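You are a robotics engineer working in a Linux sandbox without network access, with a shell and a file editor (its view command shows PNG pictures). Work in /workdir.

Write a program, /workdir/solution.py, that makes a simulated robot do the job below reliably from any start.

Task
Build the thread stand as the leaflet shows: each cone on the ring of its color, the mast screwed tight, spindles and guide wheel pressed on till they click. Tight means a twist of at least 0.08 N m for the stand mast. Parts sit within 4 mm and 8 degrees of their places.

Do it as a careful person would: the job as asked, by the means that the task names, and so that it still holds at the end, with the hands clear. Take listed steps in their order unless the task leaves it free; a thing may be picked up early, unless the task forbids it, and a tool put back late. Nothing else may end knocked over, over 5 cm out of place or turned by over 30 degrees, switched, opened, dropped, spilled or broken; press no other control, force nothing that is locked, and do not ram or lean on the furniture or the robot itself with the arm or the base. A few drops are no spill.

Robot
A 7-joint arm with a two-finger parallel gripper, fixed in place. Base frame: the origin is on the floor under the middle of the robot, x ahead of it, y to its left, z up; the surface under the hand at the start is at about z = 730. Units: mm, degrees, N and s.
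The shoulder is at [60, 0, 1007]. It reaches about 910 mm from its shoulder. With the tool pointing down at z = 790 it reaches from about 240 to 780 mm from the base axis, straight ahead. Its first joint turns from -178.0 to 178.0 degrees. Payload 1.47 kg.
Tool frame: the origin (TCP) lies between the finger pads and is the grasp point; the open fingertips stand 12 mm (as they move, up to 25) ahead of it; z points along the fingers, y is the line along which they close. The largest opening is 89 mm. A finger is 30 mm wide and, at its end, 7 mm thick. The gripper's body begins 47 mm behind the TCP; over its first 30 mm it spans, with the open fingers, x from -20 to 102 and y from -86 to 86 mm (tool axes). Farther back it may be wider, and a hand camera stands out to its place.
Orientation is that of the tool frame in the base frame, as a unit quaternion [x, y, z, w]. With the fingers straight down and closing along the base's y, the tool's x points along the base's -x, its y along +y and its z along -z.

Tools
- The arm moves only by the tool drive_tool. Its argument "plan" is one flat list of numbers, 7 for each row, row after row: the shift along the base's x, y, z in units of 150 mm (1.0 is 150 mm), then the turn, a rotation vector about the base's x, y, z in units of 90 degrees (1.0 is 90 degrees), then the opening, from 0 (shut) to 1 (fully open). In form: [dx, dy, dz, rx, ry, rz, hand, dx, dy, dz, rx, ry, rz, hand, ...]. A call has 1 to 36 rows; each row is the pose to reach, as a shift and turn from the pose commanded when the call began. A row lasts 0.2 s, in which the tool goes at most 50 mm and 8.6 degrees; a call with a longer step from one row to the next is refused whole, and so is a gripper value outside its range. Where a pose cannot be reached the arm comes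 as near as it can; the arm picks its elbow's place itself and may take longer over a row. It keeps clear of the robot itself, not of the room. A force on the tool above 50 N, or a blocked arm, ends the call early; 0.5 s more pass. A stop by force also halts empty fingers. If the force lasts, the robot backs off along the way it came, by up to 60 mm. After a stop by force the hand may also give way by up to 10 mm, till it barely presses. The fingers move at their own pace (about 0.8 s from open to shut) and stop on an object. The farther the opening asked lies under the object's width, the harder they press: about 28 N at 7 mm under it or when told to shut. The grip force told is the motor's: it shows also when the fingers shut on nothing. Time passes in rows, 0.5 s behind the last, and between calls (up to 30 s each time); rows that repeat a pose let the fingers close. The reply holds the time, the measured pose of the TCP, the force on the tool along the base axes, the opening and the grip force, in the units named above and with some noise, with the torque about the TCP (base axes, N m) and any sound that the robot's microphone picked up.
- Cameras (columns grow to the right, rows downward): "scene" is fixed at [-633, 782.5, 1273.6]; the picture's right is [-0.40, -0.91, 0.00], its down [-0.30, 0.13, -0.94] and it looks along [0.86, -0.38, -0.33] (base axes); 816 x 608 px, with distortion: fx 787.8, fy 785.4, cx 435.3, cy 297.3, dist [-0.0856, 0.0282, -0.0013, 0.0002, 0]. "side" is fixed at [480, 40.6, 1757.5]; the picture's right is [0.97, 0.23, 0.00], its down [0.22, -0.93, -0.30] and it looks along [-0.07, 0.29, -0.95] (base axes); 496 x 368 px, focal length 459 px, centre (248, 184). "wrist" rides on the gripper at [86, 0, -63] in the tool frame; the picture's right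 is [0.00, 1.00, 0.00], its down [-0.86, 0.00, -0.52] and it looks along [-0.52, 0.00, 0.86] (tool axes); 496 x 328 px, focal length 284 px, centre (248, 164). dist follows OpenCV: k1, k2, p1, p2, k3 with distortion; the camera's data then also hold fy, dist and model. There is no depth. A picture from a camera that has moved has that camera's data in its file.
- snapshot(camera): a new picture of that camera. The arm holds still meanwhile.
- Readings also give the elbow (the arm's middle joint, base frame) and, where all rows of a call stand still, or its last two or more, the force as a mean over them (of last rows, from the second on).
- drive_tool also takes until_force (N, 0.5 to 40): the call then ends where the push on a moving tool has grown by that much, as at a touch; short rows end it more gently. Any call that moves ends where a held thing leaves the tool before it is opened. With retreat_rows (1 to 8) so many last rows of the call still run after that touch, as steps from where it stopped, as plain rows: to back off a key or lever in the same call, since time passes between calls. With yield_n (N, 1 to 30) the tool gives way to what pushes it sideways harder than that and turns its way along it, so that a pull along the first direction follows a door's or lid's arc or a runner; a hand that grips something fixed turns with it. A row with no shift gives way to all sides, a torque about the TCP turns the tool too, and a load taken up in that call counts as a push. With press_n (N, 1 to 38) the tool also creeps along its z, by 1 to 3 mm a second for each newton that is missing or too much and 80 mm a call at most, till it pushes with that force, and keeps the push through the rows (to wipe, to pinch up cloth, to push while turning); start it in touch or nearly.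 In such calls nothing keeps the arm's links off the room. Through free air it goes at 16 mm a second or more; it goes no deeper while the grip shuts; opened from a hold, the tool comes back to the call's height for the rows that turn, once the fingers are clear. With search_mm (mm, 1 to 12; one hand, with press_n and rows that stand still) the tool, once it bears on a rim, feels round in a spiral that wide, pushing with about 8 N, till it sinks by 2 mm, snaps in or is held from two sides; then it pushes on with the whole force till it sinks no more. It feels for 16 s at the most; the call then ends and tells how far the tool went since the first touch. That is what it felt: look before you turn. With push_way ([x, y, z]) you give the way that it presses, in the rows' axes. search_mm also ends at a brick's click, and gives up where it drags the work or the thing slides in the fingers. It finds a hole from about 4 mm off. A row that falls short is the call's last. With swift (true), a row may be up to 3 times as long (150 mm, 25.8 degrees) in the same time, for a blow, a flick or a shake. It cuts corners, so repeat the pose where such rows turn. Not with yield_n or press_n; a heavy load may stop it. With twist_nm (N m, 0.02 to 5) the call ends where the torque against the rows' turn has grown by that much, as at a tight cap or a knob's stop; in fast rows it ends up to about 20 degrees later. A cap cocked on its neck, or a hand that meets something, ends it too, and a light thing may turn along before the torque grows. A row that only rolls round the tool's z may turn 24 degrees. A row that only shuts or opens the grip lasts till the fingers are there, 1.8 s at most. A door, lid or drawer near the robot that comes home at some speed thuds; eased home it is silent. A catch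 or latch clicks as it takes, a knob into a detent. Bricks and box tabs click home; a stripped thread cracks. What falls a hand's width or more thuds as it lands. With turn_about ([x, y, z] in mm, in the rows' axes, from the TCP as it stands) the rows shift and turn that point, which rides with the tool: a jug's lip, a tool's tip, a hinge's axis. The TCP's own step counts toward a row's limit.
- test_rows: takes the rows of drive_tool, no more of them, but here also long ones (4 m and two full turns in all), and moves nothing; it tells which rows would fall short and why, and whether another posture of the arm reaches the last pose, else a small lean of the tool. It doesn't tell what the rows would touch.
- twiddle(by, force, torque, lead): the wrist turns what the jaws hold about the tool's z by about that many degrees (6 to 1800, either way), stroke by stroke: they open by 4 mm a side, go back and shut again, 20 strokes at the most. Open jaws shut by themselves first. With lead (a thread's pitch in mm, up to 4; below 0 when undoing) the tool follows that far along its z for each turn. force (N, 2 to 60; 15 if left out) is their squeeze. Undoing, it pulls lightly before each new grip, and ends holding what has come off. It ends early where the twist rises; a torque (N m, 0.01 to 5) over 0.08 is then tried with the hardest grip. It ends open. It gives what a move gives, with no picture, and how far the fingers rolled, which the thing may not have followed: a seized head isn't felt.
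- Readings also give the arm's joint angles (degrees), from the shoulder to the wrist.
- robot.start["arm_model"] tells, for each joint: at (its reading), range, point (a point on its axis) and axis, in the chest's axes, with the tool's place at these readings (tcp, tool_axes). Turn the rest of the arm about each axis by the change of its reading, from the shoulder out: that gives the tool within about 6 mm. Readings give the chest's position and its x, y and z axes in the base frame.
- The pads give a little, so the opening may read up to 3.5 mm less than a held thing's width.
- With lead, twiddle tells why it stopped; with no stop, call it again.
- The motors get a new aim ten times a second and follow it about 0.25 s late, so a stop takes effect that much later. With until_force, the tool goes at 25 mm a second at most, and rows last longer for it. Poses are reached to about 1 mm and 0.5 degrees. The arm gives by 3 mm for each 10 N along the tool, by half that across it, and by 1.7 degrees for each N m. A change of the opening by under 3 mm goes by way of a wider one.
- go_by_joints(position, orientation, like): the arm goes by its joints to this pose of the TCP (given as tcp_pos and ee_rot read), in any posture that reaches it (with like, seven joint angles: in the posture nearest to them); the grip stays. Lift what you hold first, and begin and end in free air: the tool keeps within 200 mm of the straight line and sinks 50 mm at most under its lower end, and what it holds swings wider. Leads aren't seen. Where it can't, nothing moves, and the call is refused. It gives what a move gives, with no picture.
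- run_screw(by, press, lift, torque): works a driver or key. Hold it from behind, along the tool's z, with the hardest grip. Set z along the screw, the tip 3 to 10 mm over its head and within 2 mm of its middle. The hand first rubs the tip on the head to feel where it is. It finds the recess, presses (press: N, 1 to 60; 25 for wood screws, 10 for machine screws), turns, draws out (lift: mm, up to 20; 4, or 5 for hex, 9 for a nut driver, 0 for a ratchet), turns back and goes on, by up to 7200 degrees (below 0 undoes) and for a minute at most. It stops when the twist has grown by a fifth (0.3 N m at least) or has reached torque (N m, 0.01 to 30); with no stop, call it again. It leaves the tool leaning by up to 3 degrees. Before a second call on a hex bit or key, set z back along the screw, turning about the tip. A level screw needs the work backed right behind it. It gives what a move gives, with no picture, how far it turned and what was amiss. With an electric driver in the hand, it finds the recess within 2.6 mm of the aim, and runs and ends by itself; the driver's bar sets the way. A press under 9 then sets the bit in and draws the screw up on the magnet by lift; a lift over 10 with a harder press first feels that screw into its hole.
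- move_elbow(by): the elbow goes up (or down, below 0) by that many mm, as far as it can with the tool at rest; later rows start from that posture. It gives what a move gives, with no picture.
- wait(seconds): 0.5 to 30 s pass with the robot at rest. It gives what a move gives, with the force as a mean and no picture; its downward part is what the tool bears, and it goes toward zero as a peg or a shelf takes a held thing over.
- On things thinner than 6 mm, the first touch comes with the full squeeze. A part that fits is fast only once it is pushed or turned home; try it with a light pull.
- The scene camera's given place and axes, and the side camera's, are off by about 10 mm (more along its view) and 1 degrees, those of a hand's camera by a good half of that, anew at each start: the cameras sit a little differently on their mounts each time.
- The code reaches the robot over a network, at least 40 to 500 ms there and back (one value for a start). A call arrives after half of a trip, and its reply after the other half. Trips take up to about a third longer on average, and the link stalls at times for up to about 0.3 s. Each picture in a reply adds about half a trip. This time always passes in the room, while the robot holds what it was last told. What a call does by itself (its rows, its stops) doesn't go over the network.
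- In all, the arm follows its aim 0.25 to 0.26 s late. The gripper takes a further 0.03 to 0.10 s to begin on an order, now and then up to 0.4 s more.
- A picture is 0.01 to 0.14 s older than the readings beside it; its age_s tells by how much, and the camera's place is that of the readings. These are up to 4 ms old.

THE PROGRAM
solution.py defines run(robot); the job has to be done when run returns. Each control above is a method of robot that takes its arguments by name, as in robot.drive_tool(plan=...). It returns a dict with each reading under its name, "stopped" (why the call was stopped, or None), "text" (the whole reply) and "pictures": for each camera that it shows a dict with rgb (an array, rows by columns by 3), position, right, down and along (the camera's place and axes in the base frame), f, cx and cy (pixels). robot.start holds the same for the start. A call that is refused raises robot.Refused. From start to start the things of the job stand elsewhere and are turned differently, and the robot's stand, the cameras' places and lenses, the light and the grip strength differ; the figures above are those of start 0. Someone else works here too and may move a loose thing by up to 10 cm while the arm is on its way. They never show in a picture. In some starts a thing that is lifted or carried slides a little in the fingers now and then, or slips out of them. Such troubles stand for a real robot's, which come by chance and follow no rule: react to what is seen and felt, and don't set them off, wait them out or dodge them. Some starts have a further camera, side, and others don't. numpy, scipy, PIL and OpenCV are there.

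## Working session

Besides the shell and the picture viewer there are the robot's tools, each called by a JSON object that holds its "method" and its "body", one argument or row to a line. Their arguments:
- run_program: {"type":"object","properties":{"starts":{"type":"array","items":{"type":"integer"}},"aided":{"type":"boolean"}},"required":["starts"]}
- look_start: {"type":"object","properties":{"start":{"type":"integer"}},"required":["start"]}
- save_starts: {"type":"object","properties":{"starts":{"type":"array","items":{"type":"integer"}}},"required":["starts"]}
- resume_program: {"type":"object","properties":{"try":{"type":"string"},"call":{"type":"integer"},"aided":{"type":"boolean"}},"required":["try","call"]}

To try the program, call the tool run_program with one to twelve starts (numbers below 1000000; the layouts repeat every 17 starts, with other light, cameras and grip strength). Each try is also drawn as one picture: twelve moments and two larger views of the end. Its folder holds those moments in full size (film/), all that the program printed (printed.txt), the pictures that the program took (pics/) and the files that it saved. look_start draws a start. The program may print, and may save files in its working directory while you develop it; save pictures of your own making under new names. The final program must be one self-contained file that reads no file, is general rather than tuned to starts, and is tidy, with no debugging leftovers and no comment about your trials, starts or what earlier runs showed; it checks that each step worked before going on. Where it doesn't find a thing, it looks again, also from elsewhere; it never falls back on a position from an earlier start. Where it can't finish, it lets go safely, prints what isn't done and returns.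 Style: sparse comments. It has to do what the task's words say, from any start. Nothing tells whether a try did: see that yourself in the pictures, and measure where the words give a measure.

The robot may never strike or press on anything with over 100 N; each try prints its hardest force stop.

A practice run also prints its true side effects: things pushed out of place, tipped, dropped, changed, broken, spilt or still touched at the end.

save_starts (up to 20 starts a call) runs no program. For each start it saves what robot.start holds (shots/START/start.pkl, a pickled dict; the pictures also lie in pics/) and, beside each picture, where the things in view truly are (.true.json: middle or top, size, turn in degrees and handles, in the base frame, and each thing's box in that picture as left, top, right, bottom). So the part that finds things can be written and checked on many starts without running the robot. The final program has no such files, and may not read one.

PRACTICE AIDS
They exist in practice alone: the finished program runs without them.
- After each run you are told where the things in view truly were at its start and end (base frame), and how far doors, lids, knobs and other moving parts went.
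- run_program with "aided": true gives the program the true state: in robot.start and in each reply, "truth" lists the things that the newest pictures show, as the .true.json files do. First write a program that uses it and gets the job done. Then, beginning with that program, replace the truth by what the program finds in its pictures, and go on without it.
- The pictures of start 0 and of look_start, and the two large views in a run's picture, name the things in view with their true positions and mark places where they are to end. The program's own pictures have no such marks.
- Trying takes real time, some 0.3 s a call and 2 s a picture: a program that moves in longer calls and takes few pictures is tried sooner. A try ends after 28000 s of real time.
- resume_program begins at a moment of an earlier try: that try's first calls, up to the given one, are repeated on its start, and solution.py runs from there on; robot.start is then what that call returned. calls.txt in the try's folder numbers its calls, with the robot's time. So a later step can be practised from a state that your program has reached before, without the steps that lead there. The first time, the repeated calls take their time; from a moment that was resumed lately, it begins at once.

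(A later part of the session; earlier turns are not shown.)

View /tmp/o.png

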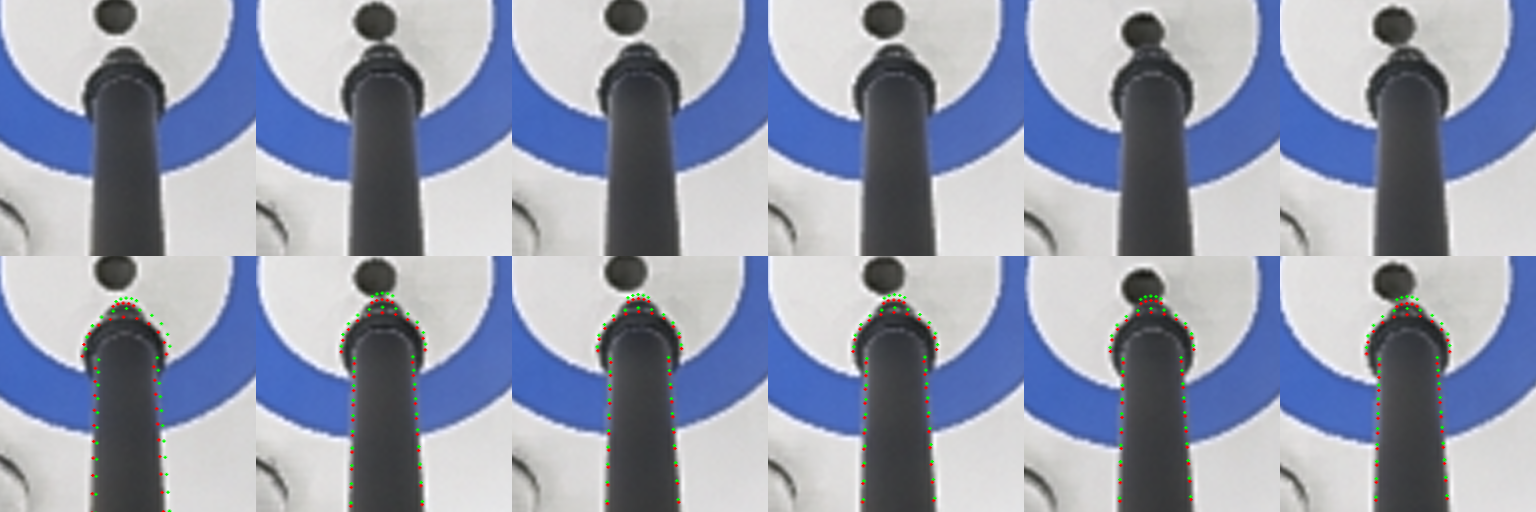

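```bash
cd /workdir; wc -l src/*; cat src/a_geometry.py src/b_arm.py
```

```text
  298 src/a_geometry.py
  181 src/b_arm.py
  241 src/c_pictures.py
  206 src/d_bench.py
  271 src/e_plans.py
  507 src/f_job.py
 1704 total
"""Builds the thread stand: spindles, pads, holders, cones, retainers, mast, guide wheel.

The hand camera is calibrated on the base's rings. Parts are found by fitting their outlines to
several pictures, gripped where the hand is clear of everything else, stood upright if need be,
measured again in the hand, and checked on the stand before the next one is fetched.
Units are mm, degrees and N, in the robot's base frame.
"""
import collections
import contextlib
import functools
import itertools

import cv2
import numpy as np
from scipy.ndimage import gaussian_filter1d
from scipy.optimize import least_squares
from scipy.spatial.transform import Rotation

X, Y, Z = np.eye(3)
WIRE_SIDE = 2
BALL = 2.0


def unit(v):
    return v / np.maximum(np.linalg.norm(v, axis=-1, keepdims=True), 1e-9)


def norm(v):
    return float(np.linalg.norm(v))


def turn(vector):
    return Rotation.from_rotvec(vector, degrees=True).as_matrix()


def turn_between(first, second):
    return Rotation.from_matrix(second @ first.T).as_rotvec(degrees=True)


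def angle(a, b):
    return np.degrees(np.arccos(np.clip((unit(a) * unit(b)).sum(axis=-1), -1, 1)))


def bearing(v):
    return np.degrees(np.arctan2(v[..., 1], v[..., 0]))


def wrap(degrees, period=360):
    return (degrees + period / 2) % period - period / 2


def heading(degrees):
    a = np.radians(degrees)
    return np.stack([np.cos(a), np.sin(a), np.zeros_like(a)], axis=-1)


def frame(z, x=X):
    """Axes with the given z, and with x as near to the given x as can be."""
    z = unit(np.asarray(z, float))
    if norm(np.cross(z, x)) < 1e-6:
        x = Y if abs(z[1]) < 0.9 else Z
    x = unit(x - (x @ z) * z)
    return np.column_stack([x, np.cross(z, x), z])


def circle(z, radius, count, phase=0.0):
    """Points on a circle round the z axis, and their tangents."""
    a = phase + np.arange(count) * 360 / count
    return heading(a) * radius + Z * z, heading(a + 90)


def segment(start, end, spacing):
    """Points along a line, and their tangents."""
    start, end = np.asarray(start, float), np.asarray(end, float)
    count = max(1, round(norm(end - start) / spacing))
    share = (np.arange(count)[:, None] + 0.5) / count
    return start + share * (end - start), np.tile(unit(end - start), (count, 1))


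class Pose:
    """A place and its axes, or a whole batch of them."""

    def __init__(self, p=(0, 0, 0), R=None):
        self.p = np.array(p, float)
        self.R = np.eye(3) if R is None else np.array(R, float)

    @classmethod
    def batch(cls, poses):
        return cls([pose.p for pose in poses], [pose.R for pose in poses])

    def __len__(self):
        return len(self.p)

    def __getitem__(self, index):
        return Pose(self.p[index], self.R[index])

    def __matmul__(self, other):
        return Pose(self.p + (self.R @ other.p[..., None])[..., 0], self.R @ other.R)

    @property
    def axis(self):
        return self.R[..., 2]

    @property
    def tilt(self):
        return angle(self.axis, Z)

    def inverse(self):
        back = np.swapaxes(self.R, -1, -2)
        return Pose(-(back @ self.p[..., None])[..., 0], back)

    def at(self, points):
        points = np.asarray(points, float)
        if points.ndim == 1:
            return self.R @ points + self.p
        return points @ np.swapaxes(self.R, -1, -2) + self.p[..., None, :]

    def local(self, points):
        return (points - self.p) @ self.R

    def shifted(self, shift):
        return Pose(self.p + shift, self.R)

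    def turned(self, vector, about):
        R = turn(vector)
        return Pose(about + R @ (self.p - about), R @ self.R)

    def toward(self, other, share):
        return Pose(self.p + share * (other.p - self.p), turn(share * turn_between(self.R, other.R)) @ self.R)


def same_pose(first, second, shift, degrees):
    return norm(first.p - second.p) < shift and norm(turn_between(first.R, second.R)) < degrees


class Shape:
    """A solid of revolution, given as (height, radius) corners above the middle of its foot.

    rims: its sharp circular edges. painted, black: the heights between which it is coloured, or black.
    leans: the tilts at which it can come to rest. grips: the heights at which it can be held.
    sure: the score in pictures from which it counts as seen.
    """

    period = 15

    def __init__(self, name, colour, outer, rims, leans, grips, bore=None, painted=None, black=None, sure=0.36):
        self.name, self.colour, self.rims, self.leans, self.grips = name, colour, rims, leans, grips
        self.outer = np.array(outer, float)
        self.outer[:, 0] += np.arange(len(outer)) * 1e-4
        self.bore = np.array(bore or [(0, -9), (1, -9)], float)
        self.height, self.radius = self.outer.max(axis=0)
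        self.painted, self.black, self.sure = painted or (0, self.height), black, sure
        self.middle = Z * self.height / 2
        self.size = float(np.hypot(self.height / 2, self.radius))
        self.balls = self._fill()
        self._outlines = {}

    def radius_at(self, z):
        return np.interp(z, *self.outer.T)

    def depth(self, points):
        """How far points lie inside the material; below 0 outside."""
        r, z = np.hypot(points[..., 0], points[..., 1]), points[..., 2]
        wall = np.minimum(self.radius_at(z) - r, r - np.interp(z, *self.bore.T))
        return np.minimum(wall, np.minimum(z, self.height - z))

    def distance(self, points):
        """About how far points are from the part, its bore taken as filled."""
        r, z = np.hypot(points[..., 0], points[..., 1]), points[..., 2]
        beyond = np.maximum(-z, z - self.height)
        aside = r - self.radius_at(z)
        return np.where((beyond > 0) & (aside > 0), np.hypot(beyond, aside), np.maximum(beyond, aside))

    def _fill(self):
        """Balls (x, y, z, radius) that stand in for the part where clearance is judged."""
        rings = [(z, self.radius_at(z) - BALL) for z in np.linspace(BALL, self.height - BALL, round(self.height / 4.5))]
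        rings += [(z, inner) for z, r in (rings[0], rings[-1]) for inner in np.arange(r - 6, 3, -6)]
        points = np.vstack([circle(z, r, int(r * 1.2) + 3, phase=z * 40)[0] for z, r in rings])
        return np.c_[points, np.full(len(points), BALL)]

    def outline(self, pose, eye):
        """Edge points seen from the eye, their tangents, and the side that the paint lies on."""
        sight = eye - pose.at(self.middle)
        key = (round(angle(sight, pose.axis) / 4), round(np.log(norm(sight)) * 3))
        if key not in self._outlines:
            slant = np.radians(key[0] * 4)
            eye = self.middle + np.exp(key[1] / 3) * np.array([np.sin(slant), 0, np.cos(slant)])
            self._outlines[key] = self._outline(eye)
        points, tangents, sides = self._outlines[key]
        R = frame(pose.axis, sight)
        return points @ R.T + pose.p, tangents @ R.T, sides

    def _outline(self, eye):
        pieces = [circle(z, r, int(np.clip(r * 2.2, 20, 44))) for z, r in self.rims]
        for (z0, r0), (z1, r1) in zip(self.outer, self.outer[1:]):
            cosine = (r0 + (r1 - r0) / (z1 - z0) * (eye[2] - z0)) / max(eye[0], 1e-6)
            if z1 - z0 > 3 and abs(cosine) < 1:
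                for way in heading(np.degrees(np.arccos(cosine)) * np.array([-1, 1])):
                    pieces.append(segment(way * r0 + Z * z0, way * r1 + Z * z1, max(3, self.height / 30)))
        points, tangents = (np.vstack(part) for part in zip(*pieces))
        rays = unit(eye - points)
        steps = np.arange(0.8, 2 * self.size, 0.8)
        seen = self.depth(points[:, None] + rays[:, None] * steps[:, None]).max(axis=1) < 0.2
        points, tangents, rays = points[seen], tangents[seen], rays[seen]
        across = unit(np.cross(tangents, rays))
        steps = np.arange(2 * self.size, -2 * self.size, -0.8)
        sides = np.zeros(len(points))
        for side in (-1, 1):
            probes = (points + side * across)[:, None] + rays[:, None] * steps[:, None]
            inside = self.depth(probes) > 0
            z = probes[np.arange(len(points)), inside.argmax(axis=1), 2]
            sides += side * (inside.any(axis=1) & (z >= self.painted[0]) & (z <= self.painted[1]))
        return points, tangents, sides


class Wheel(Shape):
    """A hub with six spokes along its x axis and every 60 degrees, a wire rim and eyelets."""

    RIM, EYELETS, WIRE, LEVEL = 51.3, 56.7, 1.5, 3.6
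    period = 60

    def __init__(self):
        super().__init__("guide wheel", None, [(0, 10.8), (24, 10.8)], [(24, 10.8)], leans=(), grips=(19, 14), sure=0.3)
        pieces = [circle(self.LEVEL, self.RIM, 72, phase=2.5)]
        for way in heading(np.arange(6) * 60):
            pieces.append(segment(way * 17 + Z * self.LEVEL, way * 47 + Z * self.LEVEL, 3.5))
        self.wires = tuple(np.vstack(part) for part in zip(*pieces))
        points = np.vstack([self.wires[0], circle(self.LEVEL, self.EYELETS + 3, 6)[0]])
        self.balls = np.vstack([self.balls, np.c_[points, np.full(len(points), BALL)]])

    def outline(self, pose, eye):
        wires = pose.at(self.wires[0]), self.wires[1] @ pose.R.T, np.full(len(self.wires[0]), WIRE_SIDE)
        return tuple(np.concatenate(pair) for pair in zip(super().outline(pose, eye), wires))


class Drawing:
    """Flat lines whose look doesn't depend on where they are seen from."""

    middle = np.zeros(3)

    def __init__(self, colour, pieces):
        self.colour = colour
        self.points, self.tangents = (np.vstack([piece[i] for piece in pieces]) for i in range(2))
        self.sides = np.concatenate([np.full(len(points), side) for points, _, side in pieces])

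    def outline(self, pose, eye):
        return pose.at(self.points), self.tangents @ pose.R.T, self.sides


def ring_edges(station):
    inner, outer = (circle(0, radius, 44) for radius in RING_RADII)
    return [(inner[0] + station, inner[1], 1), (outer[0] + station, outer[1], -1)]


def cone_shape(colour):
    outer = [(0, 24.8), (4.9, 24.8), (9.3, 27.8), (74.5, 19.2), (76.6, 17), (76.6, 11.6), (85, 11.6)]
    rims = [(0, 17), (0, 24.8), (4.9, 24.8), (9.3, 27.8), (74.5, 19.2), (76.6, 11.6), (85, 11.6), (85, 8.4)]
    return Shape(colour + " cone", colour, outer, rims, leans=(14, 98), grips=(58, 42, 22),
                 bore=[(0, 17), (85, 8.4)], painted=(5, 76.7))


def lines(ends, spacing, side):
    return [(*segment(start, end, spacing), side) for start, end in ends]


SPINDLE = Shape("spindle", None, [(0, 3), (1, 3.6), (13, 3.6), (13, 7), (15, 7), (16, 4.7), (131, 4.7), (133, 3.4)],
                [(0, 3), (13.5, 6.9), (131, 4.7)], leans=(91,), grips=(112, 80), black=(20, 125), sure=0.45)
PAD = Shape("felt pad", "dark", [(0, 27), (10, 27)], [(0.5, 27), (10, 27), (0, 7.5), (10, 7.5)],
            leans=(20, 90), grips=(5, 7.5), bore=[(0, 7.5), (10, 7.5)])
HOLDER = Shape("cone holder", "red", [(0, 14.8), (39, 11.3), (40, 10.5)], [(0, 14.8), (39.8, 10.6), (0, 5.1), (40, 5.1)],
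               leans=(25, 95, 180), grips=(28, 18), bore=[(0, 5.1), (40, 5.1)])
RETAINER = Shape("retainer", None, [(0, 13.3), (8.5, 13.3), (14, 9)],
                 [(0, 13.3), (8.5, 13.3), (14, 9), (0, 5), (14, 5)],
                 leans=(39, 90, 180), grips=(5, 6.5, 3), bore=[(0, 5), (14, 5)])
MAST = Shape("mast", None, [(0, 9.5), (15.4, 9.5), (15.4, 5.2), (150, 5.2), (150, 12.2), (177.5, 12.2), (177.5, 4), (190.5, 4)],
             [(0, 9.5), (15.4, 9.5), (150, 12.2), (177.5, 12.2), (190, 3.8)], leans=(89,), grips=(164,),
             black=(153, 175), sure=0.42)
WHEEL = Wheel()
COLOURS = ("blue", "gold", "green")
CONES = {colour: cone_shape(colour) for colour in COLOURS}

# The base's frame lies in the middle of its top, with x toward the blue ring.
BASE_RADIUS, BASE_HEIGHT, BOARD_HEIGHT, RACK_HEIGHT, SPINDLE_PIN = 98.0, 20.0, 11.0, 16.0, 13.0
TABLE_HEIGHT, THREAD_PITCH = 730.0, 1.25
RING_RADII, RACK_HALF = (22.2, 35.7), np.array([62.0, 11.5])
STATIONS = {colour: 58 * heading(120 * i) for i, colour in enumerate(COLOURS)}
BASE = Drawing("vivid", [edge for station in STATIONS.values() for edge in ring_edges(station)])

# The board's frame lies in the middle of its top, with y toward the leaflet.
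BOARD_HALF = np.array([360.0, 150.0])
BOARD_CORNERS = np.array([[-1, -1, 0], [1, -1, 0], [1, 1, 0], [-1, 1, 0]]) * [*BOARD_HALF, 0]
BOARD = Drawing(None, lines(zip(BOARD_CORNERS, np.roll(BOARD_CORNERS, 1, axis=0)), 10, 0))

# The leaflet is an A3 card; its frame lies in the middle of its lower edge.
LEAFLET_HALF, LEAFLET_LENGTH, LEAFLET_SLOPE = 210.0, 297.0, 60.0
LEAFLET = Drawing(None, lines([((-201, y, 0), (201, y, 0)) for y in (3, 95, 182)]
                              + [((x, 8, 0), (x, 182, 0)) for x in (-205, 0, 205)]
                              + [((x, 95, 0), (x, 182, 0)) for x in (-100.5, 100.5)], 7, WIRE_SIDE))


class Chain:
    """The arm's joints, from the model that the robot gives of itself."""

    FREE = [0, 1, 3, 4, 5]

    def __init__(self, start):
        model = start["arm_model"]
        chest = Pose(start["chest position"], np.transpose(start["chest axes"]))
        self.rest, self.limits = np.array(model["at"]), np.array(model["range"])
        self.points, self.axes = chest.at(model["point"]), unit(np.array(model["axis"]) @ chest.R.T)
        self.tool = chest @ Pose(model["tcp"], np.transpose(model["tool_axes"]))
        self.shoulder = self.points[0]

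    def forward(self, joints):
        """The tool's poses, and each joint's axis and point, for rows of joint angles."""
        link, axes, points = Pose(), [], []
        for axis, point, change in zip(self.axes, self.points, (joints - self.rest).T):
            R = turn(change[:, None] * axis)
            link = link @ Pose(point - R @ point, R)
            axes.append(link.R @ axis)
            points.append(link.at(point))
        return link @ self.tool, np.stack(axes, axis=1), np.stack(points, axis=1)

    def may_reach(self, goals):
        """A quick test that rules out goals for which the wrist would be too far off."""
        wrist = self.tool.local(self.points[5])
        upper, fore = norm(self.points[3] - self.points[1]), norm(self.points[5] - self.points[3])
        apart = np.linalg.norm(goals.p + goals.axis * wrist[2] - self.shoulder, axis=1)
        return apart < upper + fore + norm(wrist[:2])

    def solve(self, goals):
        """Joint angles with the elbow upright, the joints' places, and which goals are well in reach."""
        joints = np.tile([0.0, 0, 0, 75, 0, 75, 0], (len(goals), 1))
        joints[:, 0] = bearing(goals.p - 250 * goals.axis - self.shoulder)
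        for _ in range(16):
            tool, axes, points = self.forward(joints)
            error = np.c_[goals.p - tool.p, 250 * (goals.axis - tool.axis)]
            axes, levers = axes[:, self.FREE], tool.p[:, None] - points[:, self.FREE]
            J = np.concatenate([np.cross(axes, levers), 250 * np.cross(axes, tool.axis[:, None])], axis=2)
            step = np.degrees(np.linalg.solve(J @ J.transpose(0, 2, 1) + 60 * np.eye(5), J @ error[..., None]))
            joints[:, self.FREE] += step[..., 0] / np.maximum(1, np.abs(step).max(axis=1) / 25)
        tool, _, points = self.forward(joints)
        joints[:, 6] = bearing(np.einsum("ni,nij->nj", goals.R[..., 0], tool.R))
        reached = np.linalg.norm(error, axis=1) < 1
        reached &= ((joints > self.limits[:, 0] + 12) & (joints < self.limits[:, 1] - 12)).all(axis=1)
        reached &= (joints[:, 3] > 38) & (np.abs(joints[:, 4]) < 110) & (joints[:, 5] > -50)
        return joints, points, reached


FULL_OPENING = 89.1


def fingertip(gap):
    """How far the fingertips stand ahead of the TCP; the fingers swing forward as they shut."""
    return np.sqrt(55 ** 2 - (gap / 2 - 9.03) ** 2) - 29.6


def hand_boxes(gap):
    """The hand as boxes in the tool's frame: low corner, high corner, spacing of points on them."""
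    tip, y = fingertip(gap), gap / 2
    finger = [((-15, y, tip - 14), (15, y + 7, tip), 5), ((-15, y, tip - 42), (15, y + 14, tip - 14), 7),
              ((-12, y, tip - 60), (12, y + 24, tip - 40), 9), ((-10, 20, -95), (10, y + 42, tip - 52), 12)]
    other = [((a[0], -b[1], a[2]), (b[0], -a[1], b[2]), spacing) for a, b, spacing in finger]
    body = [((-23, -52, -80), (23, 52, -47), 10), ((-38, -52, -152), (38, 52, -80), 16),
            ((-60, -20, -123), (-20, 20, -78), 14), ((72, -17, -100), (112, 17, -60), 12),
            ((30, -6, -128), (80, 6, -85), 14), ((-50, -50, -300), (50, 50, -152), 25)]
    return finger + other + body


@functools.lru_cache(maxsize=None)
def hand_corners(gap):
    return np.array([corner for low, high, _ in hand_boxes(gap) for corner in itertools.product(*zip(low, high))])


@functools.lru_cache(maxsize=None)
def hand_balls(gap):
    """Balls on the hand's surface; the sparser they stand, the larger they are."""
    balls = []
    for low, high, spacing in hand_boxes(gap):
        lines = [np.linspace(a, b, int(np.ceil((b - a) / spacing)) + 1) for a, b in zip(low, high)]
        points = np.array(list(itertools.product(*lines)))
        points = points[((points == low) | (points == high)).any(axis=1)]
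        balls.append(np.c_[points, np.full(len(points), (spacing - 5) * 0.6)])
    return np.vstack(balls)


def straight(start, end, step=45.0):
    count = int(max(norm(end.p - start.p) / step, norm(turn_between(start.R, end.R)) / 7.8)) + 1
    return [start.toward(end, (i + 1) / count) for i in range(count)]


class Arm:
    """Sends rows to the robot, and keeps track of the commanded pose that rows count from."""

    def __init__(self, robot):
        self.robot, self.chain = robot, Chain(robot.start)
        self.read(robot.start)
        self.opening = self.gap
        self.resume()

    def read(self, reply):
        self.tool = Pose(reply["tcp_pos"], Rotation.from_quat(reply["ee_rot"]).as_matrix())
        self.joints = np.array(reply["joint angles"])
        self.gap, self.force = reply["finger_gap"], np.array(reply["contact_force"])
        self.stopped, self.text = reply["stopped"], reply["text"]

    def resume(self):
        self.aim, self.doubt = self.tool, 20.0

    def plan(self, poses):
        """Rows for as many of the poses as fit in one call, and how many those are."""
        rows, last, count = [], np.zeros(6), 0
        for pose in poses:
            row = np.r_[(pose.p - self.aim.p) / 150, turn_between(self.aim.R, pose.R) / 90]
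            pieces = int(max(norm((row - last)[:3]) * 150 / 49, norm((row - last)[3:]) * 90 / 8.4)) + 1
            if len(rows) + pieces > 36:
                break
            rows += list(np.linspace(last, row, pieces + 1)[1:])
            last, count = row, count + 1
        hand = np.clip(self.opening / FULL_OPENING, 0, 1)
        return np.c_[rows, np.full(len(rows), hand)].round(6).ravel().tolist(), count

    def can_follow(self, poses):
        return "would fall short" not in self.robot.test_rows(plan=self.plan(poses)[0])

    def follow(self, poses, **options):
        """Goes through the poses; False if something ended that early."""
        while poses:
            plan, count = self.plan(poses)
            self.read(self.robot.drive_tool(plan=plan, **options))
            if self.stopped or "out of reach" in self.text:
                self.resume()
                return False
            self.doubt += 0.02 + norm(poses[count - 1].p - self.aim.p) / 400
            self.aim, poses = poses[count - 1], poses[count:]
        self.aim = self.aim.toward(self.tool, self.doubt / (self.doubt + 1))
        self.doubt /= self.doubt + 1
        return True

    def move(self, goal, step=45.0, settle=1, **options):
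        return self.follow(straight(self.aim, goal, step) + [goal] * settle, **options)

    def lower(self, goal):
        """Goes down slowly; False if the hand or its load met something."""
        near = goal.shifted(Z * min(7, self.aim.p[2] - goal.p[2]))
        return self.follow(straight(self.aim, near, 20) + straight(near, goal, 2.5), until_force=5)

    def align(self, goal, point, tolerance, height_tolerance=2.0):
        """Every move ends a little off, so this nudges the tool till a point that rides with it is in place."""
        for attempt in range(14):
            miss, leeway = self.tool.at(point) - goal.at(point), 1 + attempt / 12
            if norm(miss[:2]) < tolerance * leeway and abs(miss[2]) < height_tolerance * leeway:
                break
            if norm(self.force) > 4.5 or not self.follow([goal.shifted(Z * 0.05 * (-1) ** attempt)]):
                break

    def press(self, force, rows):
        """Creeps straight down till it pushes with that force; True if something clicked."""
        self.read(self.robot.drive_tool(plan=self.plan([self.aim] * rows)[0], press_n=force, push_way=[0, 0, -1]))
        self.resume()
        return any(sound in self.text for sound in ("snap", "click"))

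    def twiddle(self, by, torque):
        reply = self.robot.twiddle(by=by, force=15, torque=torque, lead=np.sign(by) * THREAD_PITCH)
        self.read(reply)
        self.resume()
        self.opening = self.gap

    def unwind(self):
        """Brings the elbow upright again, with the tool ending where it is."""
        joints = self.chain.solve(Pose.batch([self.aim]))[0][0]
        quaternion = Rotation.from_matrix(self.aim.R).as_quat()
        self.read(self.robot.go_by_joints(position=self.aim.p.tolist(), orientation=quaternion.tolist(),
                                          like=joints.tolist()))
        self.resume()

    def set_opening(self, opening):
        self.opening = opening
        self.read(self.robot.drive_tool(plan=self.plan([self.aim] * 2)[0]))
```

```bash
cd /workdir; cat src/c_pictures.py
```

```text
# Hue, its tolerance, and the saturations between which a pixel begins to count.
PAINTS = {"red": (8, 12, 0.38, 0.52), "gold": (41, 12, 0.44, 0.58), "green": (130, 32, 0.18, 0.32),
          "blue": (221, 25, 0.25, 0.42)}


def ramp(value, zero, one):
    return np.clip((value - zero) / (one - zero), 0, 1)


def blur(image, sigma):
    return cv2.GaussianBlur(image, (0, 0), sigma)


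def sample(image, pixels):
    """The image at a two-dimensional array of pixel places."""
    return cv2.remap(image, pixels.astype(np.float32), None, cv2.INTER_LINEAR, borderMode=cv2.BORDER_REPLICATE)


def camera_pose(picture):
    axes = np.transpose([picture["right"], picture["down"], picture["along"]])
    return Pose(picture["position"], Rotation.from_matrix(axes).as_matrix())


class View:
    """A picture and the camera's pose; for the hand camera also the hand, which hides some of it."""

    def __init__(self, picture, camera, white=1.0, hand=None, gap=0.0):
        self.camera, self.hand, self.gap = camera, hand, gap
        self.f, self.centre = picture["f"], np.array([picture["cx"], picture["cy"]]) - 0.5
        self.rgb = (picture["rgb"] / white).astype(np.float32)
        self.size = np.array(self.rgb.shape[1::-1])
        if "dist" in picture:
            lens = np.array([[self.f, 0, self.centre[0]], [0, picture.get("fy", self.f), self.centre[1]], [0, 0, 1]])
            ideal = np.array([[self.f, 0, self.centre[0]], [0, self.f, self.centre[1]], [0, 0, 1]])
            self.rgb = cv2.undistort(self.rgb, lens, np.array(picture["dist"], float), None, ideal)
        self._paints = {}

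    def project(self, points):
        local = self.camera.local(points)
        return local[..., :2] / np.maximum(local[..., 2:], 1) * self.f + self.centre

    def rays(self, pixels):
        return np.c_[(pixels - self.centre) / self.f, np.ones(len(pixels))] @ self.camera.R.T

    def normals(self, points, tangents):
        along = unit(self.project(points + 0.1 * tangents) - self.project(points))
        return np.c_[-along[:, 1], along[:, 0]]

    def free(self):
        """1 where the picture shows something other than the hand."""
        mask = np.zeros(self.size[::-1], np.float32)
        mask[3:-3, 3:-3] = 1
        for low, high, _ in hand_boxes(self.gap)[:8] if self.hand is not None else []:
            corners = np.array(list(itertools.product(*zip(np.subtract(low, 1), np.add(high, 1)))))
            corners[:, 2] = np.maximum(corners[:, 2], -65)
            cv2.fillConvexPoly(mask, cv2.convexHull(self.project(self.hand.at(corners)).astype(np.int32)), 0)
        return mask

    def shows(self, points):
        return sample(self.free, self.project(points)[None])[0] > 0.9

    def paint(self, colour):
        """How well each pixel has that colour, from 0 to 1."""
        if colour not in self._paints:
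            hue, saturation, value = cv2.split(cv2.cvtColor(blur(self.rgb, 0.7), cv2.COLOR_RGB2HSV))
            if colour == "vivid":
                match = np.max([self.paint(each) for each in COLOURS], axis=0)
            elif colour == "dark":
                match = ramp(value / np.percentile(value, 80), 0.72, 0.56) * ramp(saturation, 0.36, 0.24)
            else:
                middle, spread, low, high = PAINTS[colour]
                match = ramp(abs(wrap(hue - middle)), 1.5 * spread, spread) * ramp(saturation, low, high)
                match *= ramp(value, 20, 40)
            self._paints[colour] = match.astype(np.float32)
        return self._paints[colour]

    def grain(self):
        """The way that edges run at each pixel, as a doubled angle, and how clearly."""
        smooth = blur(self.rgb, 0.8)
        dx, dy = (cv2.Sobel(smooth, -1, *order, scale=1 / 8) for order in ((1, 0), (0, 1)))
        xx, yy, xy = ((a * b).mean(axis=2) for a, b in ((dx, dx), (dy, dy), (dx, dy)))
        return blur(np.dstack([xx - yy, 2 * xy]) / (xx + yy + 9)[..., None], 0.7)

    def agreement(self, colour, outline, shifts):
        """For each shift of an outline: how well the picture bears it out, and how much of it shows."""
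        points, tangents, sides = outline
        normals = self.normals(points, tangents)
        pixels = self.project(points + shifts[:, None])
        weights = sample(self.free, pixels)
        doubled = np.c_[normals[:, 0] ** 2 - normals[:, 1] ** 2, 2 * normals.prod(axis=1)]
        score = (sample(self.grain, pixels) * doubled).sum(axis=2)
        if colour:
            inward = 2 * normals * sides[:, None]
            contrast = sample(self.paint(colour), pixels + inward) - sample(self.paint(colour), pixels - inward)
            score = np.where(abs(sides) == 1, 0.4 * score + 0.6 * contrast, score)
        return (score * weights).sum(axis=1) / len(points), weights.mean(axis=1)

    def edges(self, colour, outline, span):
        """Looks across an outline for edges. Gives the outline's points, normals, edge pixels and weights."""
        points, tangents, sides = outline
        pixels, normals = self.project(points), self.normals(points, tangents)
        offsets = np.arange(-span - 3, span + 3.1, 0.5)
        line = pixels[:, None] + normals[:, None] * offsets[:, None]
        beside = normals[:, None, ::-1] * [1, -1]
        profile = sum(sample(self.rgb, line + k * beside) for k in (-1, 0, 1)) / 3
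        slope = np.linalg.norm(gaussian_filter1d(profile, 1.3, axis=1, order=1), axis=2) * 2
        wires = sides == WIRE_SIDE
        if wires.any():
            width = Wheel.WIRE * self.f / norm(points.mean(axis=0) - self.camera.p)
            slope[wires] = gaussian_filter1d(slope[wires], 2 * width + 1, axis=1)
        merit = np.sqrt(slope) * np.exp(-0.5 * (offsets / span) ** 2) * (abs(offsets) <= span)
        if colour:
            paint = sample(self.paint(colour), line)
            rise = (np.roll(paint, -4, axis=1) - np.roll(paint, 4, axis=1)) * sides[:, None]
            merit *= np.where(abs(sides[:, None]) == 1, np.clip(rise, 0.25, 0.7), 1)
        merit *= (slope >= np.roll(slope, 1, axis=1)) & (slope >= np.roll(slope, -1, axis=1))
        best, rows = np.clip(merit.argmax(axis=1), 1, len(offsets) - 2), np.arange(len(points))
        before, peak, after = (slope[rows, best + k] for k in (-1, 0, 1))
        found = pixels + normals * (offsets[best] + 0.25 * (after - before) / (2 * peak - before - after + 1e-6))[:, None]
        weights = ramp(peak, 3, 14) * (merit.max(axis=1) > 0) * (sample(self.free, found[None])[0] > 0.9)
        keep = (weights > 0) & self.shows(points)
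        return points[keep], normals[keep], found[keep], weights[keep]


def visible_outline(shape, pose, view, others=()):
    """The part of a shape's outline that the other things don't hide."""
    points, tangents, sides = shape.outline(pose, view.camera.p)
    lengths = np.linalg.norm(view.camera.p - points, axis=1)
    rays = (view.camera.p - points) / lengths[:, None]
    seen = np.ones(len(points), bool)
    for other in others:
        along = ((other.middle - points) * rays).sum(axis=1)
        near = np.linalg.norm(points + along[:, None] * rays - other.middle, axis=1) < other.shape.size + 2
        if near.any():
            steps = along[near, None] + np.arange(-other.shape.size, other.shape.size, 3)
            probes = other.pose.local(points[near, None] + rays[near, None] * steps[..., None])
            seen[near] &= ~((other.shape.distance(probes) < 1.5) & (steps > 5)).any(axis=1)
    return points[seen], tangents[seen], sides[seen]


def in_sight(shape, pose, view, others, within):
    """The share of the outline that shows in the view; none if it is farther off than given."""
    if norm(pose.p - view.camera.p) > within or view.camera.local(pose.p)[2] < 60:
        return 0.0
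    points = visible_outline(shape, pose, view, others)[0]
    return view.shows(points).sum() / len(shape.outline(pose, view.camera.p)[0]) if len(points) else 0.0


def scan(shape, pose, shifts, views, others=()):
    """How well the views bear out the shape at each shift from the pose, from about 0 to 1."""
    total, weight = np.zeros(len(shifts)), np.zeros(len(shifts))
    for view in views:
        outline = visible_outline(shape, pose, view, others)
        if len(outline[0]) > 8:
            stride = 1 if len(shifts) == 1 else len(outline[0]) // 50 + 1
            score, share = view.agreement(shape.colour, [part[::stride] for part in outline], shifts)
            unhidden = len(outline[0]) / len(shape.outline(pose, view.camera.p)[0])
            total, weight = total + score * unhidden, weight + share * unhidden
    return total / (weight + 0.15)


def match(shape, pose, views, others=()):
    return float(scan(shape, pose, np.zeros((1, 3)), views, others)[0])


def fit(shape, pose, views, others=(), slack=(8, 8, 8, 15, 15, 15), axes=np.eye(3), spans=(5, 3, 2), about=None):
    """Moves a pose till the outline lies on the edges in the views.

    The slack tells how far the given pose may be off, along and round the given axes.
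    """
    start, pivot = pose, shape.middle if about is None else pose.local(about)
    stiffness = np.kron(np.eye(2), axes.T) / np.array(slack, float)[:, None]
    for span in spans:
        found = [(view, *view.edges(shape.colour, outline, span)) for view in views
                 if len((outline := visible_outline(shape, pose, view, others))[0])]
        found = [(view, pose.local(points), *rest) for view, points, *rest in found]
        for tolerance in np.array([0.8, 0.5, 0.3, 0.25]) * span:
            centre = pose.at(pivot)
            rows = [stiffness]
            misses = [stiffness @ np.r_[start.at(pivot) - centre, turn_between(pose.R, start.R)]]
            for view, local, normals, edges, weights in found:
                points = pose.at(local)
                pixels, depth = view.project(points), view.camera.local(points)[:, 2:]
                miss = ((edges - pixels) * normals).sum(axis=1)
                pull = np.c_[view.f * normals, -((pixels - view.centre) * normals).sum(axis=1)] / depth
                pull = pull @ view.camera.R.T
                trust = np.sqrt(weights) / (1 + (miss / tolerance / 1.5) ** 2) / 1.5
                rows.append(np.c_[pull, np.radians(np.cross(points - centre, pull))] * trust[:, None])
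                misses.append(miss * trust)
            step = np.linalg.lstsq(np.vstack(rows), np.concatenate(misses), rcond=None)[0]
            pose = pose.turned(step[3:], centre).shifted(step[:3])
    return pose


def find_rings(view, height, centre, reach):
    """The best place for the base's three rings at that height, and how well they show."""
    cell = 3.0
    line = np.arange(-reach, reach + 1, cell)
    x, y = np.meshgrid(centre[0] + line, centre[1] + line)
    pixels = view.project(np.dstack([x, y, np.full_like(x, height)]))
    r = np.hypot(*np.mgrid[-15:16, -15:16]) * cell
    ring, white = (r > RING_RADII[0]) & (r < RING_RADII[1]), (r < RING_RADII[0] - 5) | ((r > 40) & (r < 45))
    kernel = (ring / ring.sum() - white / white.sum()).astype(np.float32)
    free = sample(view.free, pixels)
    rings = {colour: cv2.dilate(cv2.filter2D(sample(view.paint(colour), pixels) * free, -1, kernel), None)
             for colour in COLOURS}
    best = -1.0, None
    for yaw in range(0, 360, 4):
        R = turn(Z * yaw)
        scores = [np.roll(rings[colour], -np.round(R @ STATIONS[colour] / cell).astype(int)[1::-1], axis=(0, 1))
                  for colour in COLOURS]
        score = 0.7 * np.mean(scores, axis=0) + 0.3 * np.min(scores, axis=0)
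        at = np.unravel_index(blur(score, 1).argmax(), score.shape)
        if score[at] > best[0]:
            best = float(score[at]), Pose([x[at], y[at], height], R)
    return best


def calibrate(views, mount, base, others):
    """Fits the camera's pose on the hand, and the base's place and turn, to the rings in several views."""
    def model(x):
        return mount @ Pose(x[:3], turn(x[3:6])), base.turned(Z * x[8], base.p).shifted([*x[6:8], 0])

    def misses(x):
        camera, pose = model(x)
        for view in views:
            view.camera = view.hand @ camera
        return np.concatenate([((view.project(pose.at(local)) - edges) * normals).sum(axis=1) * weights
                               for view, local, normals, edges, weights in found] + [x[:3] / 10, x[3:6]])

    x = np.zeros(9)
    for span in (12, 6, 3, 2):
        pose = model(x)[1]
        found = [(view, *view.edges(BASE.colour, visible_outline(BASE, pose, view, others), span)) for view in views]
        found = [(view, pose.local(points), *rest) for view, points, *rest in found]
        x = least_squares(misses, x, loss="cauchy", f_scale=span / 4, x_scale="jac").x
    return *model(x), float(np.median(abs(misses(x))))
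```

```bash
cd /workdir; cat src/d_bench.py
```

```text
class Thing:
    """A part and the views that show it.

    held, home: its pose in the hand, and on the base once seated. perched: it is on its post, but not home.
    """

    def __init__(self, shape, pose, score=1.0, views=()):
        self.shape, self.pose, self.score, self.views = shape, pose, score, list(views)
        self.held = self.width = self.home = None
        self.lost = self.perched = self.fastened = self.stayed = False

    @property
    def middle(self):
        return self.pose.at(self.shape.middle)

    @property
    def points(self):
        return self.pose.at(self.shape.balls[:, :3])

    def distance(self, points):
        return self.shape.distance(self.pose.local(points))

    def overlaps(self, other):
        return (norm(self.middle - other.middle) < self.shape.size + other.shape.size
                and min(self.distance(other.points).min(), other.distance(self.points).min()) < -1.5)


def grid(reach, step):
    line = np.arange(-reach, reach + 0.1, step)
    return np.array([[x, y, 0] for y in line for x in line])


def best_views(point, views, count):
    showing = [view for view in views if view.shows(point + grid(12, 12)).mean() > 0.5]
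    return sorted(showing, key=lambda view: norm(view.camera.p - point))[:count]


def resting(shape, R, place, floor):
    """The pose with those axes that has its middle over the place and touches the floor."""
    heights, radii = shape.outer.T
    sag = ((heights - shape.height / 2) * R[2, 2] - radii * np.hypot(R[2, 0], R[2, 1])).min()
    return Pose(np.r_[place[:2], floor - sag] - R @ shape.middle, R)


def leaning(lean, yaw):
    return turn(Z * yaw) @ turn(Y * lean)


def reversed_end_for_end(shape, pose):
    return pose @ Pose(Z * shape.height, turn(Y * 180))


class Bench:
    """What is known of the workplace: where the board, base, rack, leaflet and parts are."""

    def __init__(self, base):
        self.base, self.things, self.rack = base, [], None
        self.board = base @ Pose([-20, 0, -BASE_HEIGHT], turn(Z * -90))
        self.leaflet = self.board @ Pose([0, 165, -6], turn(X * LEAFLET_SLOPE))

    def locate_fixtures(self, views):
        self.board = self._locate(BOARD, self.board, views, grid(120, 5), (0, -3, 3))
        shifts = np.array([[x, y, 0] for x in range(-120, 121, 5) for y in range(-30, 91, 3)])
        self.leaflet = self._locate(LEAFLET, self.leaflet, views, shifts, range(-10, 11, 2))

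    def _locate(self, drawing, guess, views, shifts, yaws):
        shifts, found = shifts @ self.board.R.T, []
        for yaw in yaws:
            pose = guess.turned(Z * yaw, guess.p)
            scores = scan(drawing, pose, shifts, views)
            found.append((scores.max(), pose.shifted(shifts[scores.argmax()])))
        return fit(drawing, max(found, key=lambda pair: pair[0])[1], views, slack=(9, 9, 0.01, 0.01, 0.01, 3))

    def locate_rack(self):
        feet = np.array([thing.pose.p for thing in self.loose(SPINDLE) if thing.pose.tilt < 9])
        if self.rack is None and len(feet) == 3:
            self.rack = Pose(feet.mean(axis=0), frame(Z, feet[1] - feet[0]))

    def move_base(self, base):
        self.base = base
        for thing in self.seated():
            thing.pose = base @ thing.home

    def others(self, *but):
        return [thing for thing in self.things if not thing.lost and thing not in but]

    def loose(self, shape=None):
        return [thing for thing in self.others() if thing.home is None and shape in (None, thing.shape)]

    def seated(self):
        return [thing for thing in self.things if thing.home is not None]

    def floor(self, points, margin=0.0):
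        """The height of the table, board, rack or base under each point."""
        top = self.board.p[2]
        on_board = (np.abs(self.board.local(points)[..., :2]) < BOARD_HALF + margin).all(axis=-1)
        height = np.where(on_board, top, top - BOARD_HEIGHT)
        if self.rack is not None:
            inside = np.abs(self.rack.local(points)[..., :2]) < RACK_HALF + 2 * margin
            height = np.where(inside.all(axis=-1), top + RACK_HEIGHT, height)
        radius = np.linalg.norm((points - self.base.p)[..., :2], axis=-1)
        return np.where(radius < BASE_RADIUS + 2 * margin, self.base.p[2], height)

    def standing_height(self, shape, points):
        """The height of an upright part's foot; a spindle only stands with its pin in the rack or the base."""
        if shape is SPINDLE:
            return np.maximum(self.floor(points), self.board.p[2] + RACK_HEIGHT) - SPINDLE_PIN
        return self.floor(points)

    def on_table(self, points):
        place, card = self.board.local(points), self.leaflet.local(points)
        behind_leaflet = (np.abs(card[..., 0]) < LEAFLET_HALF) & (card[..., 2] < 0)
        return (np.abs(place[..., :2] - [0, 60]) < [560, 330]).all(axis=-1) & ~behind_leaflet

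    def hints(self, shape, views, centre, reach, axis):
        """Places for the middle of the shape that are worth a closer look, with their scores."""
        step, tile = 3, 24
        count = int(np.ceil(2 * reach / step / tile))
        line = (np.arange(count * tile) - count * tile / 2) * step
        places = np.dstack([*np.meshgrid(line, line), np.zeros((len(line), len(line)))]) + centre
        places[..., 2] = self.standing_height(shape, places) if axis[2] > 0.5 else self.floor(places)
        places[..., 2] += shape.height / 2 if axis[2] > 0.5 else shape.radius
        if shape.colour:
            pixels = [view.project(places) for view in views]
            free = [sample(view.free, at) for view, at in zip(views, pixels)]
            total = sum(sample(view.paint(shape.colour), at) * shown for view, at, shown in zip(views, pixels, free))
            scores = blur(total / (sum(free) + 0.3), shape.radius / step / 2)
        else:
            scores = np.zeros(places.shape[:2], np.float32)
            for i, j in itertools.product(range(0, len(line), tile), repeat=2):
                block = places[i:i + tile, j:j + tile].reshape(-1, 3)
                middle, R = block.mean(axis=0), frame(axis)
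                if self.on_table(block).any():
                    near = sorted(views, key=lambda view: norm(view.camera.p - middle))[:5]
                    tried = Pose(middle - R @ shape.middle, R)
                    scores[i:i + tile, j:j + tile] = scan(shape, tried, block - middle, near).reshape(tile, tile)
        scores *= self.on_table(places) & (np.linalg.norm((places - self.base.p)[..., :2], axis=-1) > 14)
        peaks = (scores == cv2.dilate(scores, np.ones((9, 9)))) & (scores > 0.15)
        return list(zip(scores[peaks], places[peaks]))

    def examine(self, shape, place, views, others):
        """The shape in the posture near that place that the views bear out best."""
        views = best_views(place, views, 4)
        others = [other for other in others if norm(other.middle - place) < 200]
        shifts = grid(max(9, min(shape.size * 0.4, 21)) // 3 * 3, 3)
        postures = [(0, yaw) for yaw in (range(0, 60, 10) if shape is WHEEL else [0])]
        for lean in shape.leans:
            step = 360 if lean == 180 else 45 if lean < 45 else 6 if shape.size > 60 else 20
            postures += [(lean, yaw) for yaw in range(0, 360, step)]
        floors = np.unique(self.floor(place + circle(0, min(shape.size, 25), 8)[0]))
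        trials = []
        for lean, yaw in postures:
            for floor in [self.standing_height(shape, place)] if shape is SPINDLE and lean == 0 else floors:
                pose = resting(shape, leaning(lean, yaw), place, floor)
                scores = scan(shape, pose, shifts, views, others)
                trials.append((scores.max(), pose.shifted(shifts[scores.argmax()])))
        poses = [pose for _, pose in sorted(trials, key=lambda pair: -pair[0])]
        poses = poses[:3] + [pose for pose in poses[3:] if pose.tilt < 1][:len(floors)]
        found = [self.refine(shape, pose, views, others) for pose in poses]
        best = max(found, key=lambda thing: thing.score)
        if shape not in (PAD, WHEEL):
            found.append(self.refine(shape, reversed_end_for_end(shape, best.pose), views, others))
        return max(found, key=lambda thing: thing.score + 0.02 * (thing.pose.tilt < 1))

    def refine(self, shape, pose, views, others):
        """The thing that the views show near that pose, laid flat on the floor where it nearly is."""
        pose = fit(shape, pose, views, others, slack=(8, 8, 4, 15, 15, 15))
        if shape is PAD and pose.tilt > 100:
            pose = reversed_end_for_end(shape, pose)
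        points, middle = pose.at(shape.balls[:, :3]), pose.at(shape.middle)
        standing = shape is SPINDLE and pose.tilt < 9
        afloat = (points[:, 2] - BALL - self.floor(points)).min() + SPINDLE_PIN * standing
        score = match(shape, pose, views, others) - np.clip(0.04 * (abs(afloat) - 1.5), 0, 0.15)
        for lean in [0] + [lean for lean in shape.leans if lean > 80]:
            if abs(pose.tilt - lean) < 9:
                axis = leaning(lean, bearing(pose.axis))[:, 2]
                floor = self.standing_height(shape, middle) if standing else self.floor(middle)
                flat = resting(shape, frame(axis, pose.R[:, 0]), middle, floor)
                flat = fit(shape, flat, views, others, slack=(8, 8, 0.01, 0.01, 0.01, 15), spans=(3, 2))
                if (flat_score := match(shape, flat, views, others)) > score - 0.06:
                    pose, score = flat, flat_score
        if shape.black and views:
            core = pose.at(segment(*np.outer(shape.black, Z), 4)[0])
            dark = max((sample(view.paint("dark"), view.project(core)[None]) * view.shows(core)).mean() for view in views)
            score *= ramp(dark, 0.1, 0.5)
        return Thing(shape, pose, score, views)

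    def search(self, shape, wanted, views, centre, reach, fallen=False):
        """Things of that shape that aren't known yet, the clearest first."""
        axes = [Z]
        if fallen and not shape.colour and shape.leans:
            axes += list(heading(np.arange(0, 180, 6 if shape.size > 60 else 45)))
        known, found = self.others(), []
        hints = [hint for axis in axes for hint in self.hints(shape, views, centre, reach, axis)]
        places = [place for _, place in sorted(hints, key=lambda pair: -pair[0])
                  if all(other.distance(place) > 2 for other in known)]
        for place in places:
            if len(found) < 2 * wanted + 4 and all(thing.distance(place) > 2 or thing.score < 0.5 for thing in found):
                found.append(self.examine(shape, place, views, known))
        kept = []
        for thing in sorted(found, key=lambda thing: -thing.score):
            if not any(thing.overlaps(other) for other in known + kept):
                kept.append(thing)
        return kept
```

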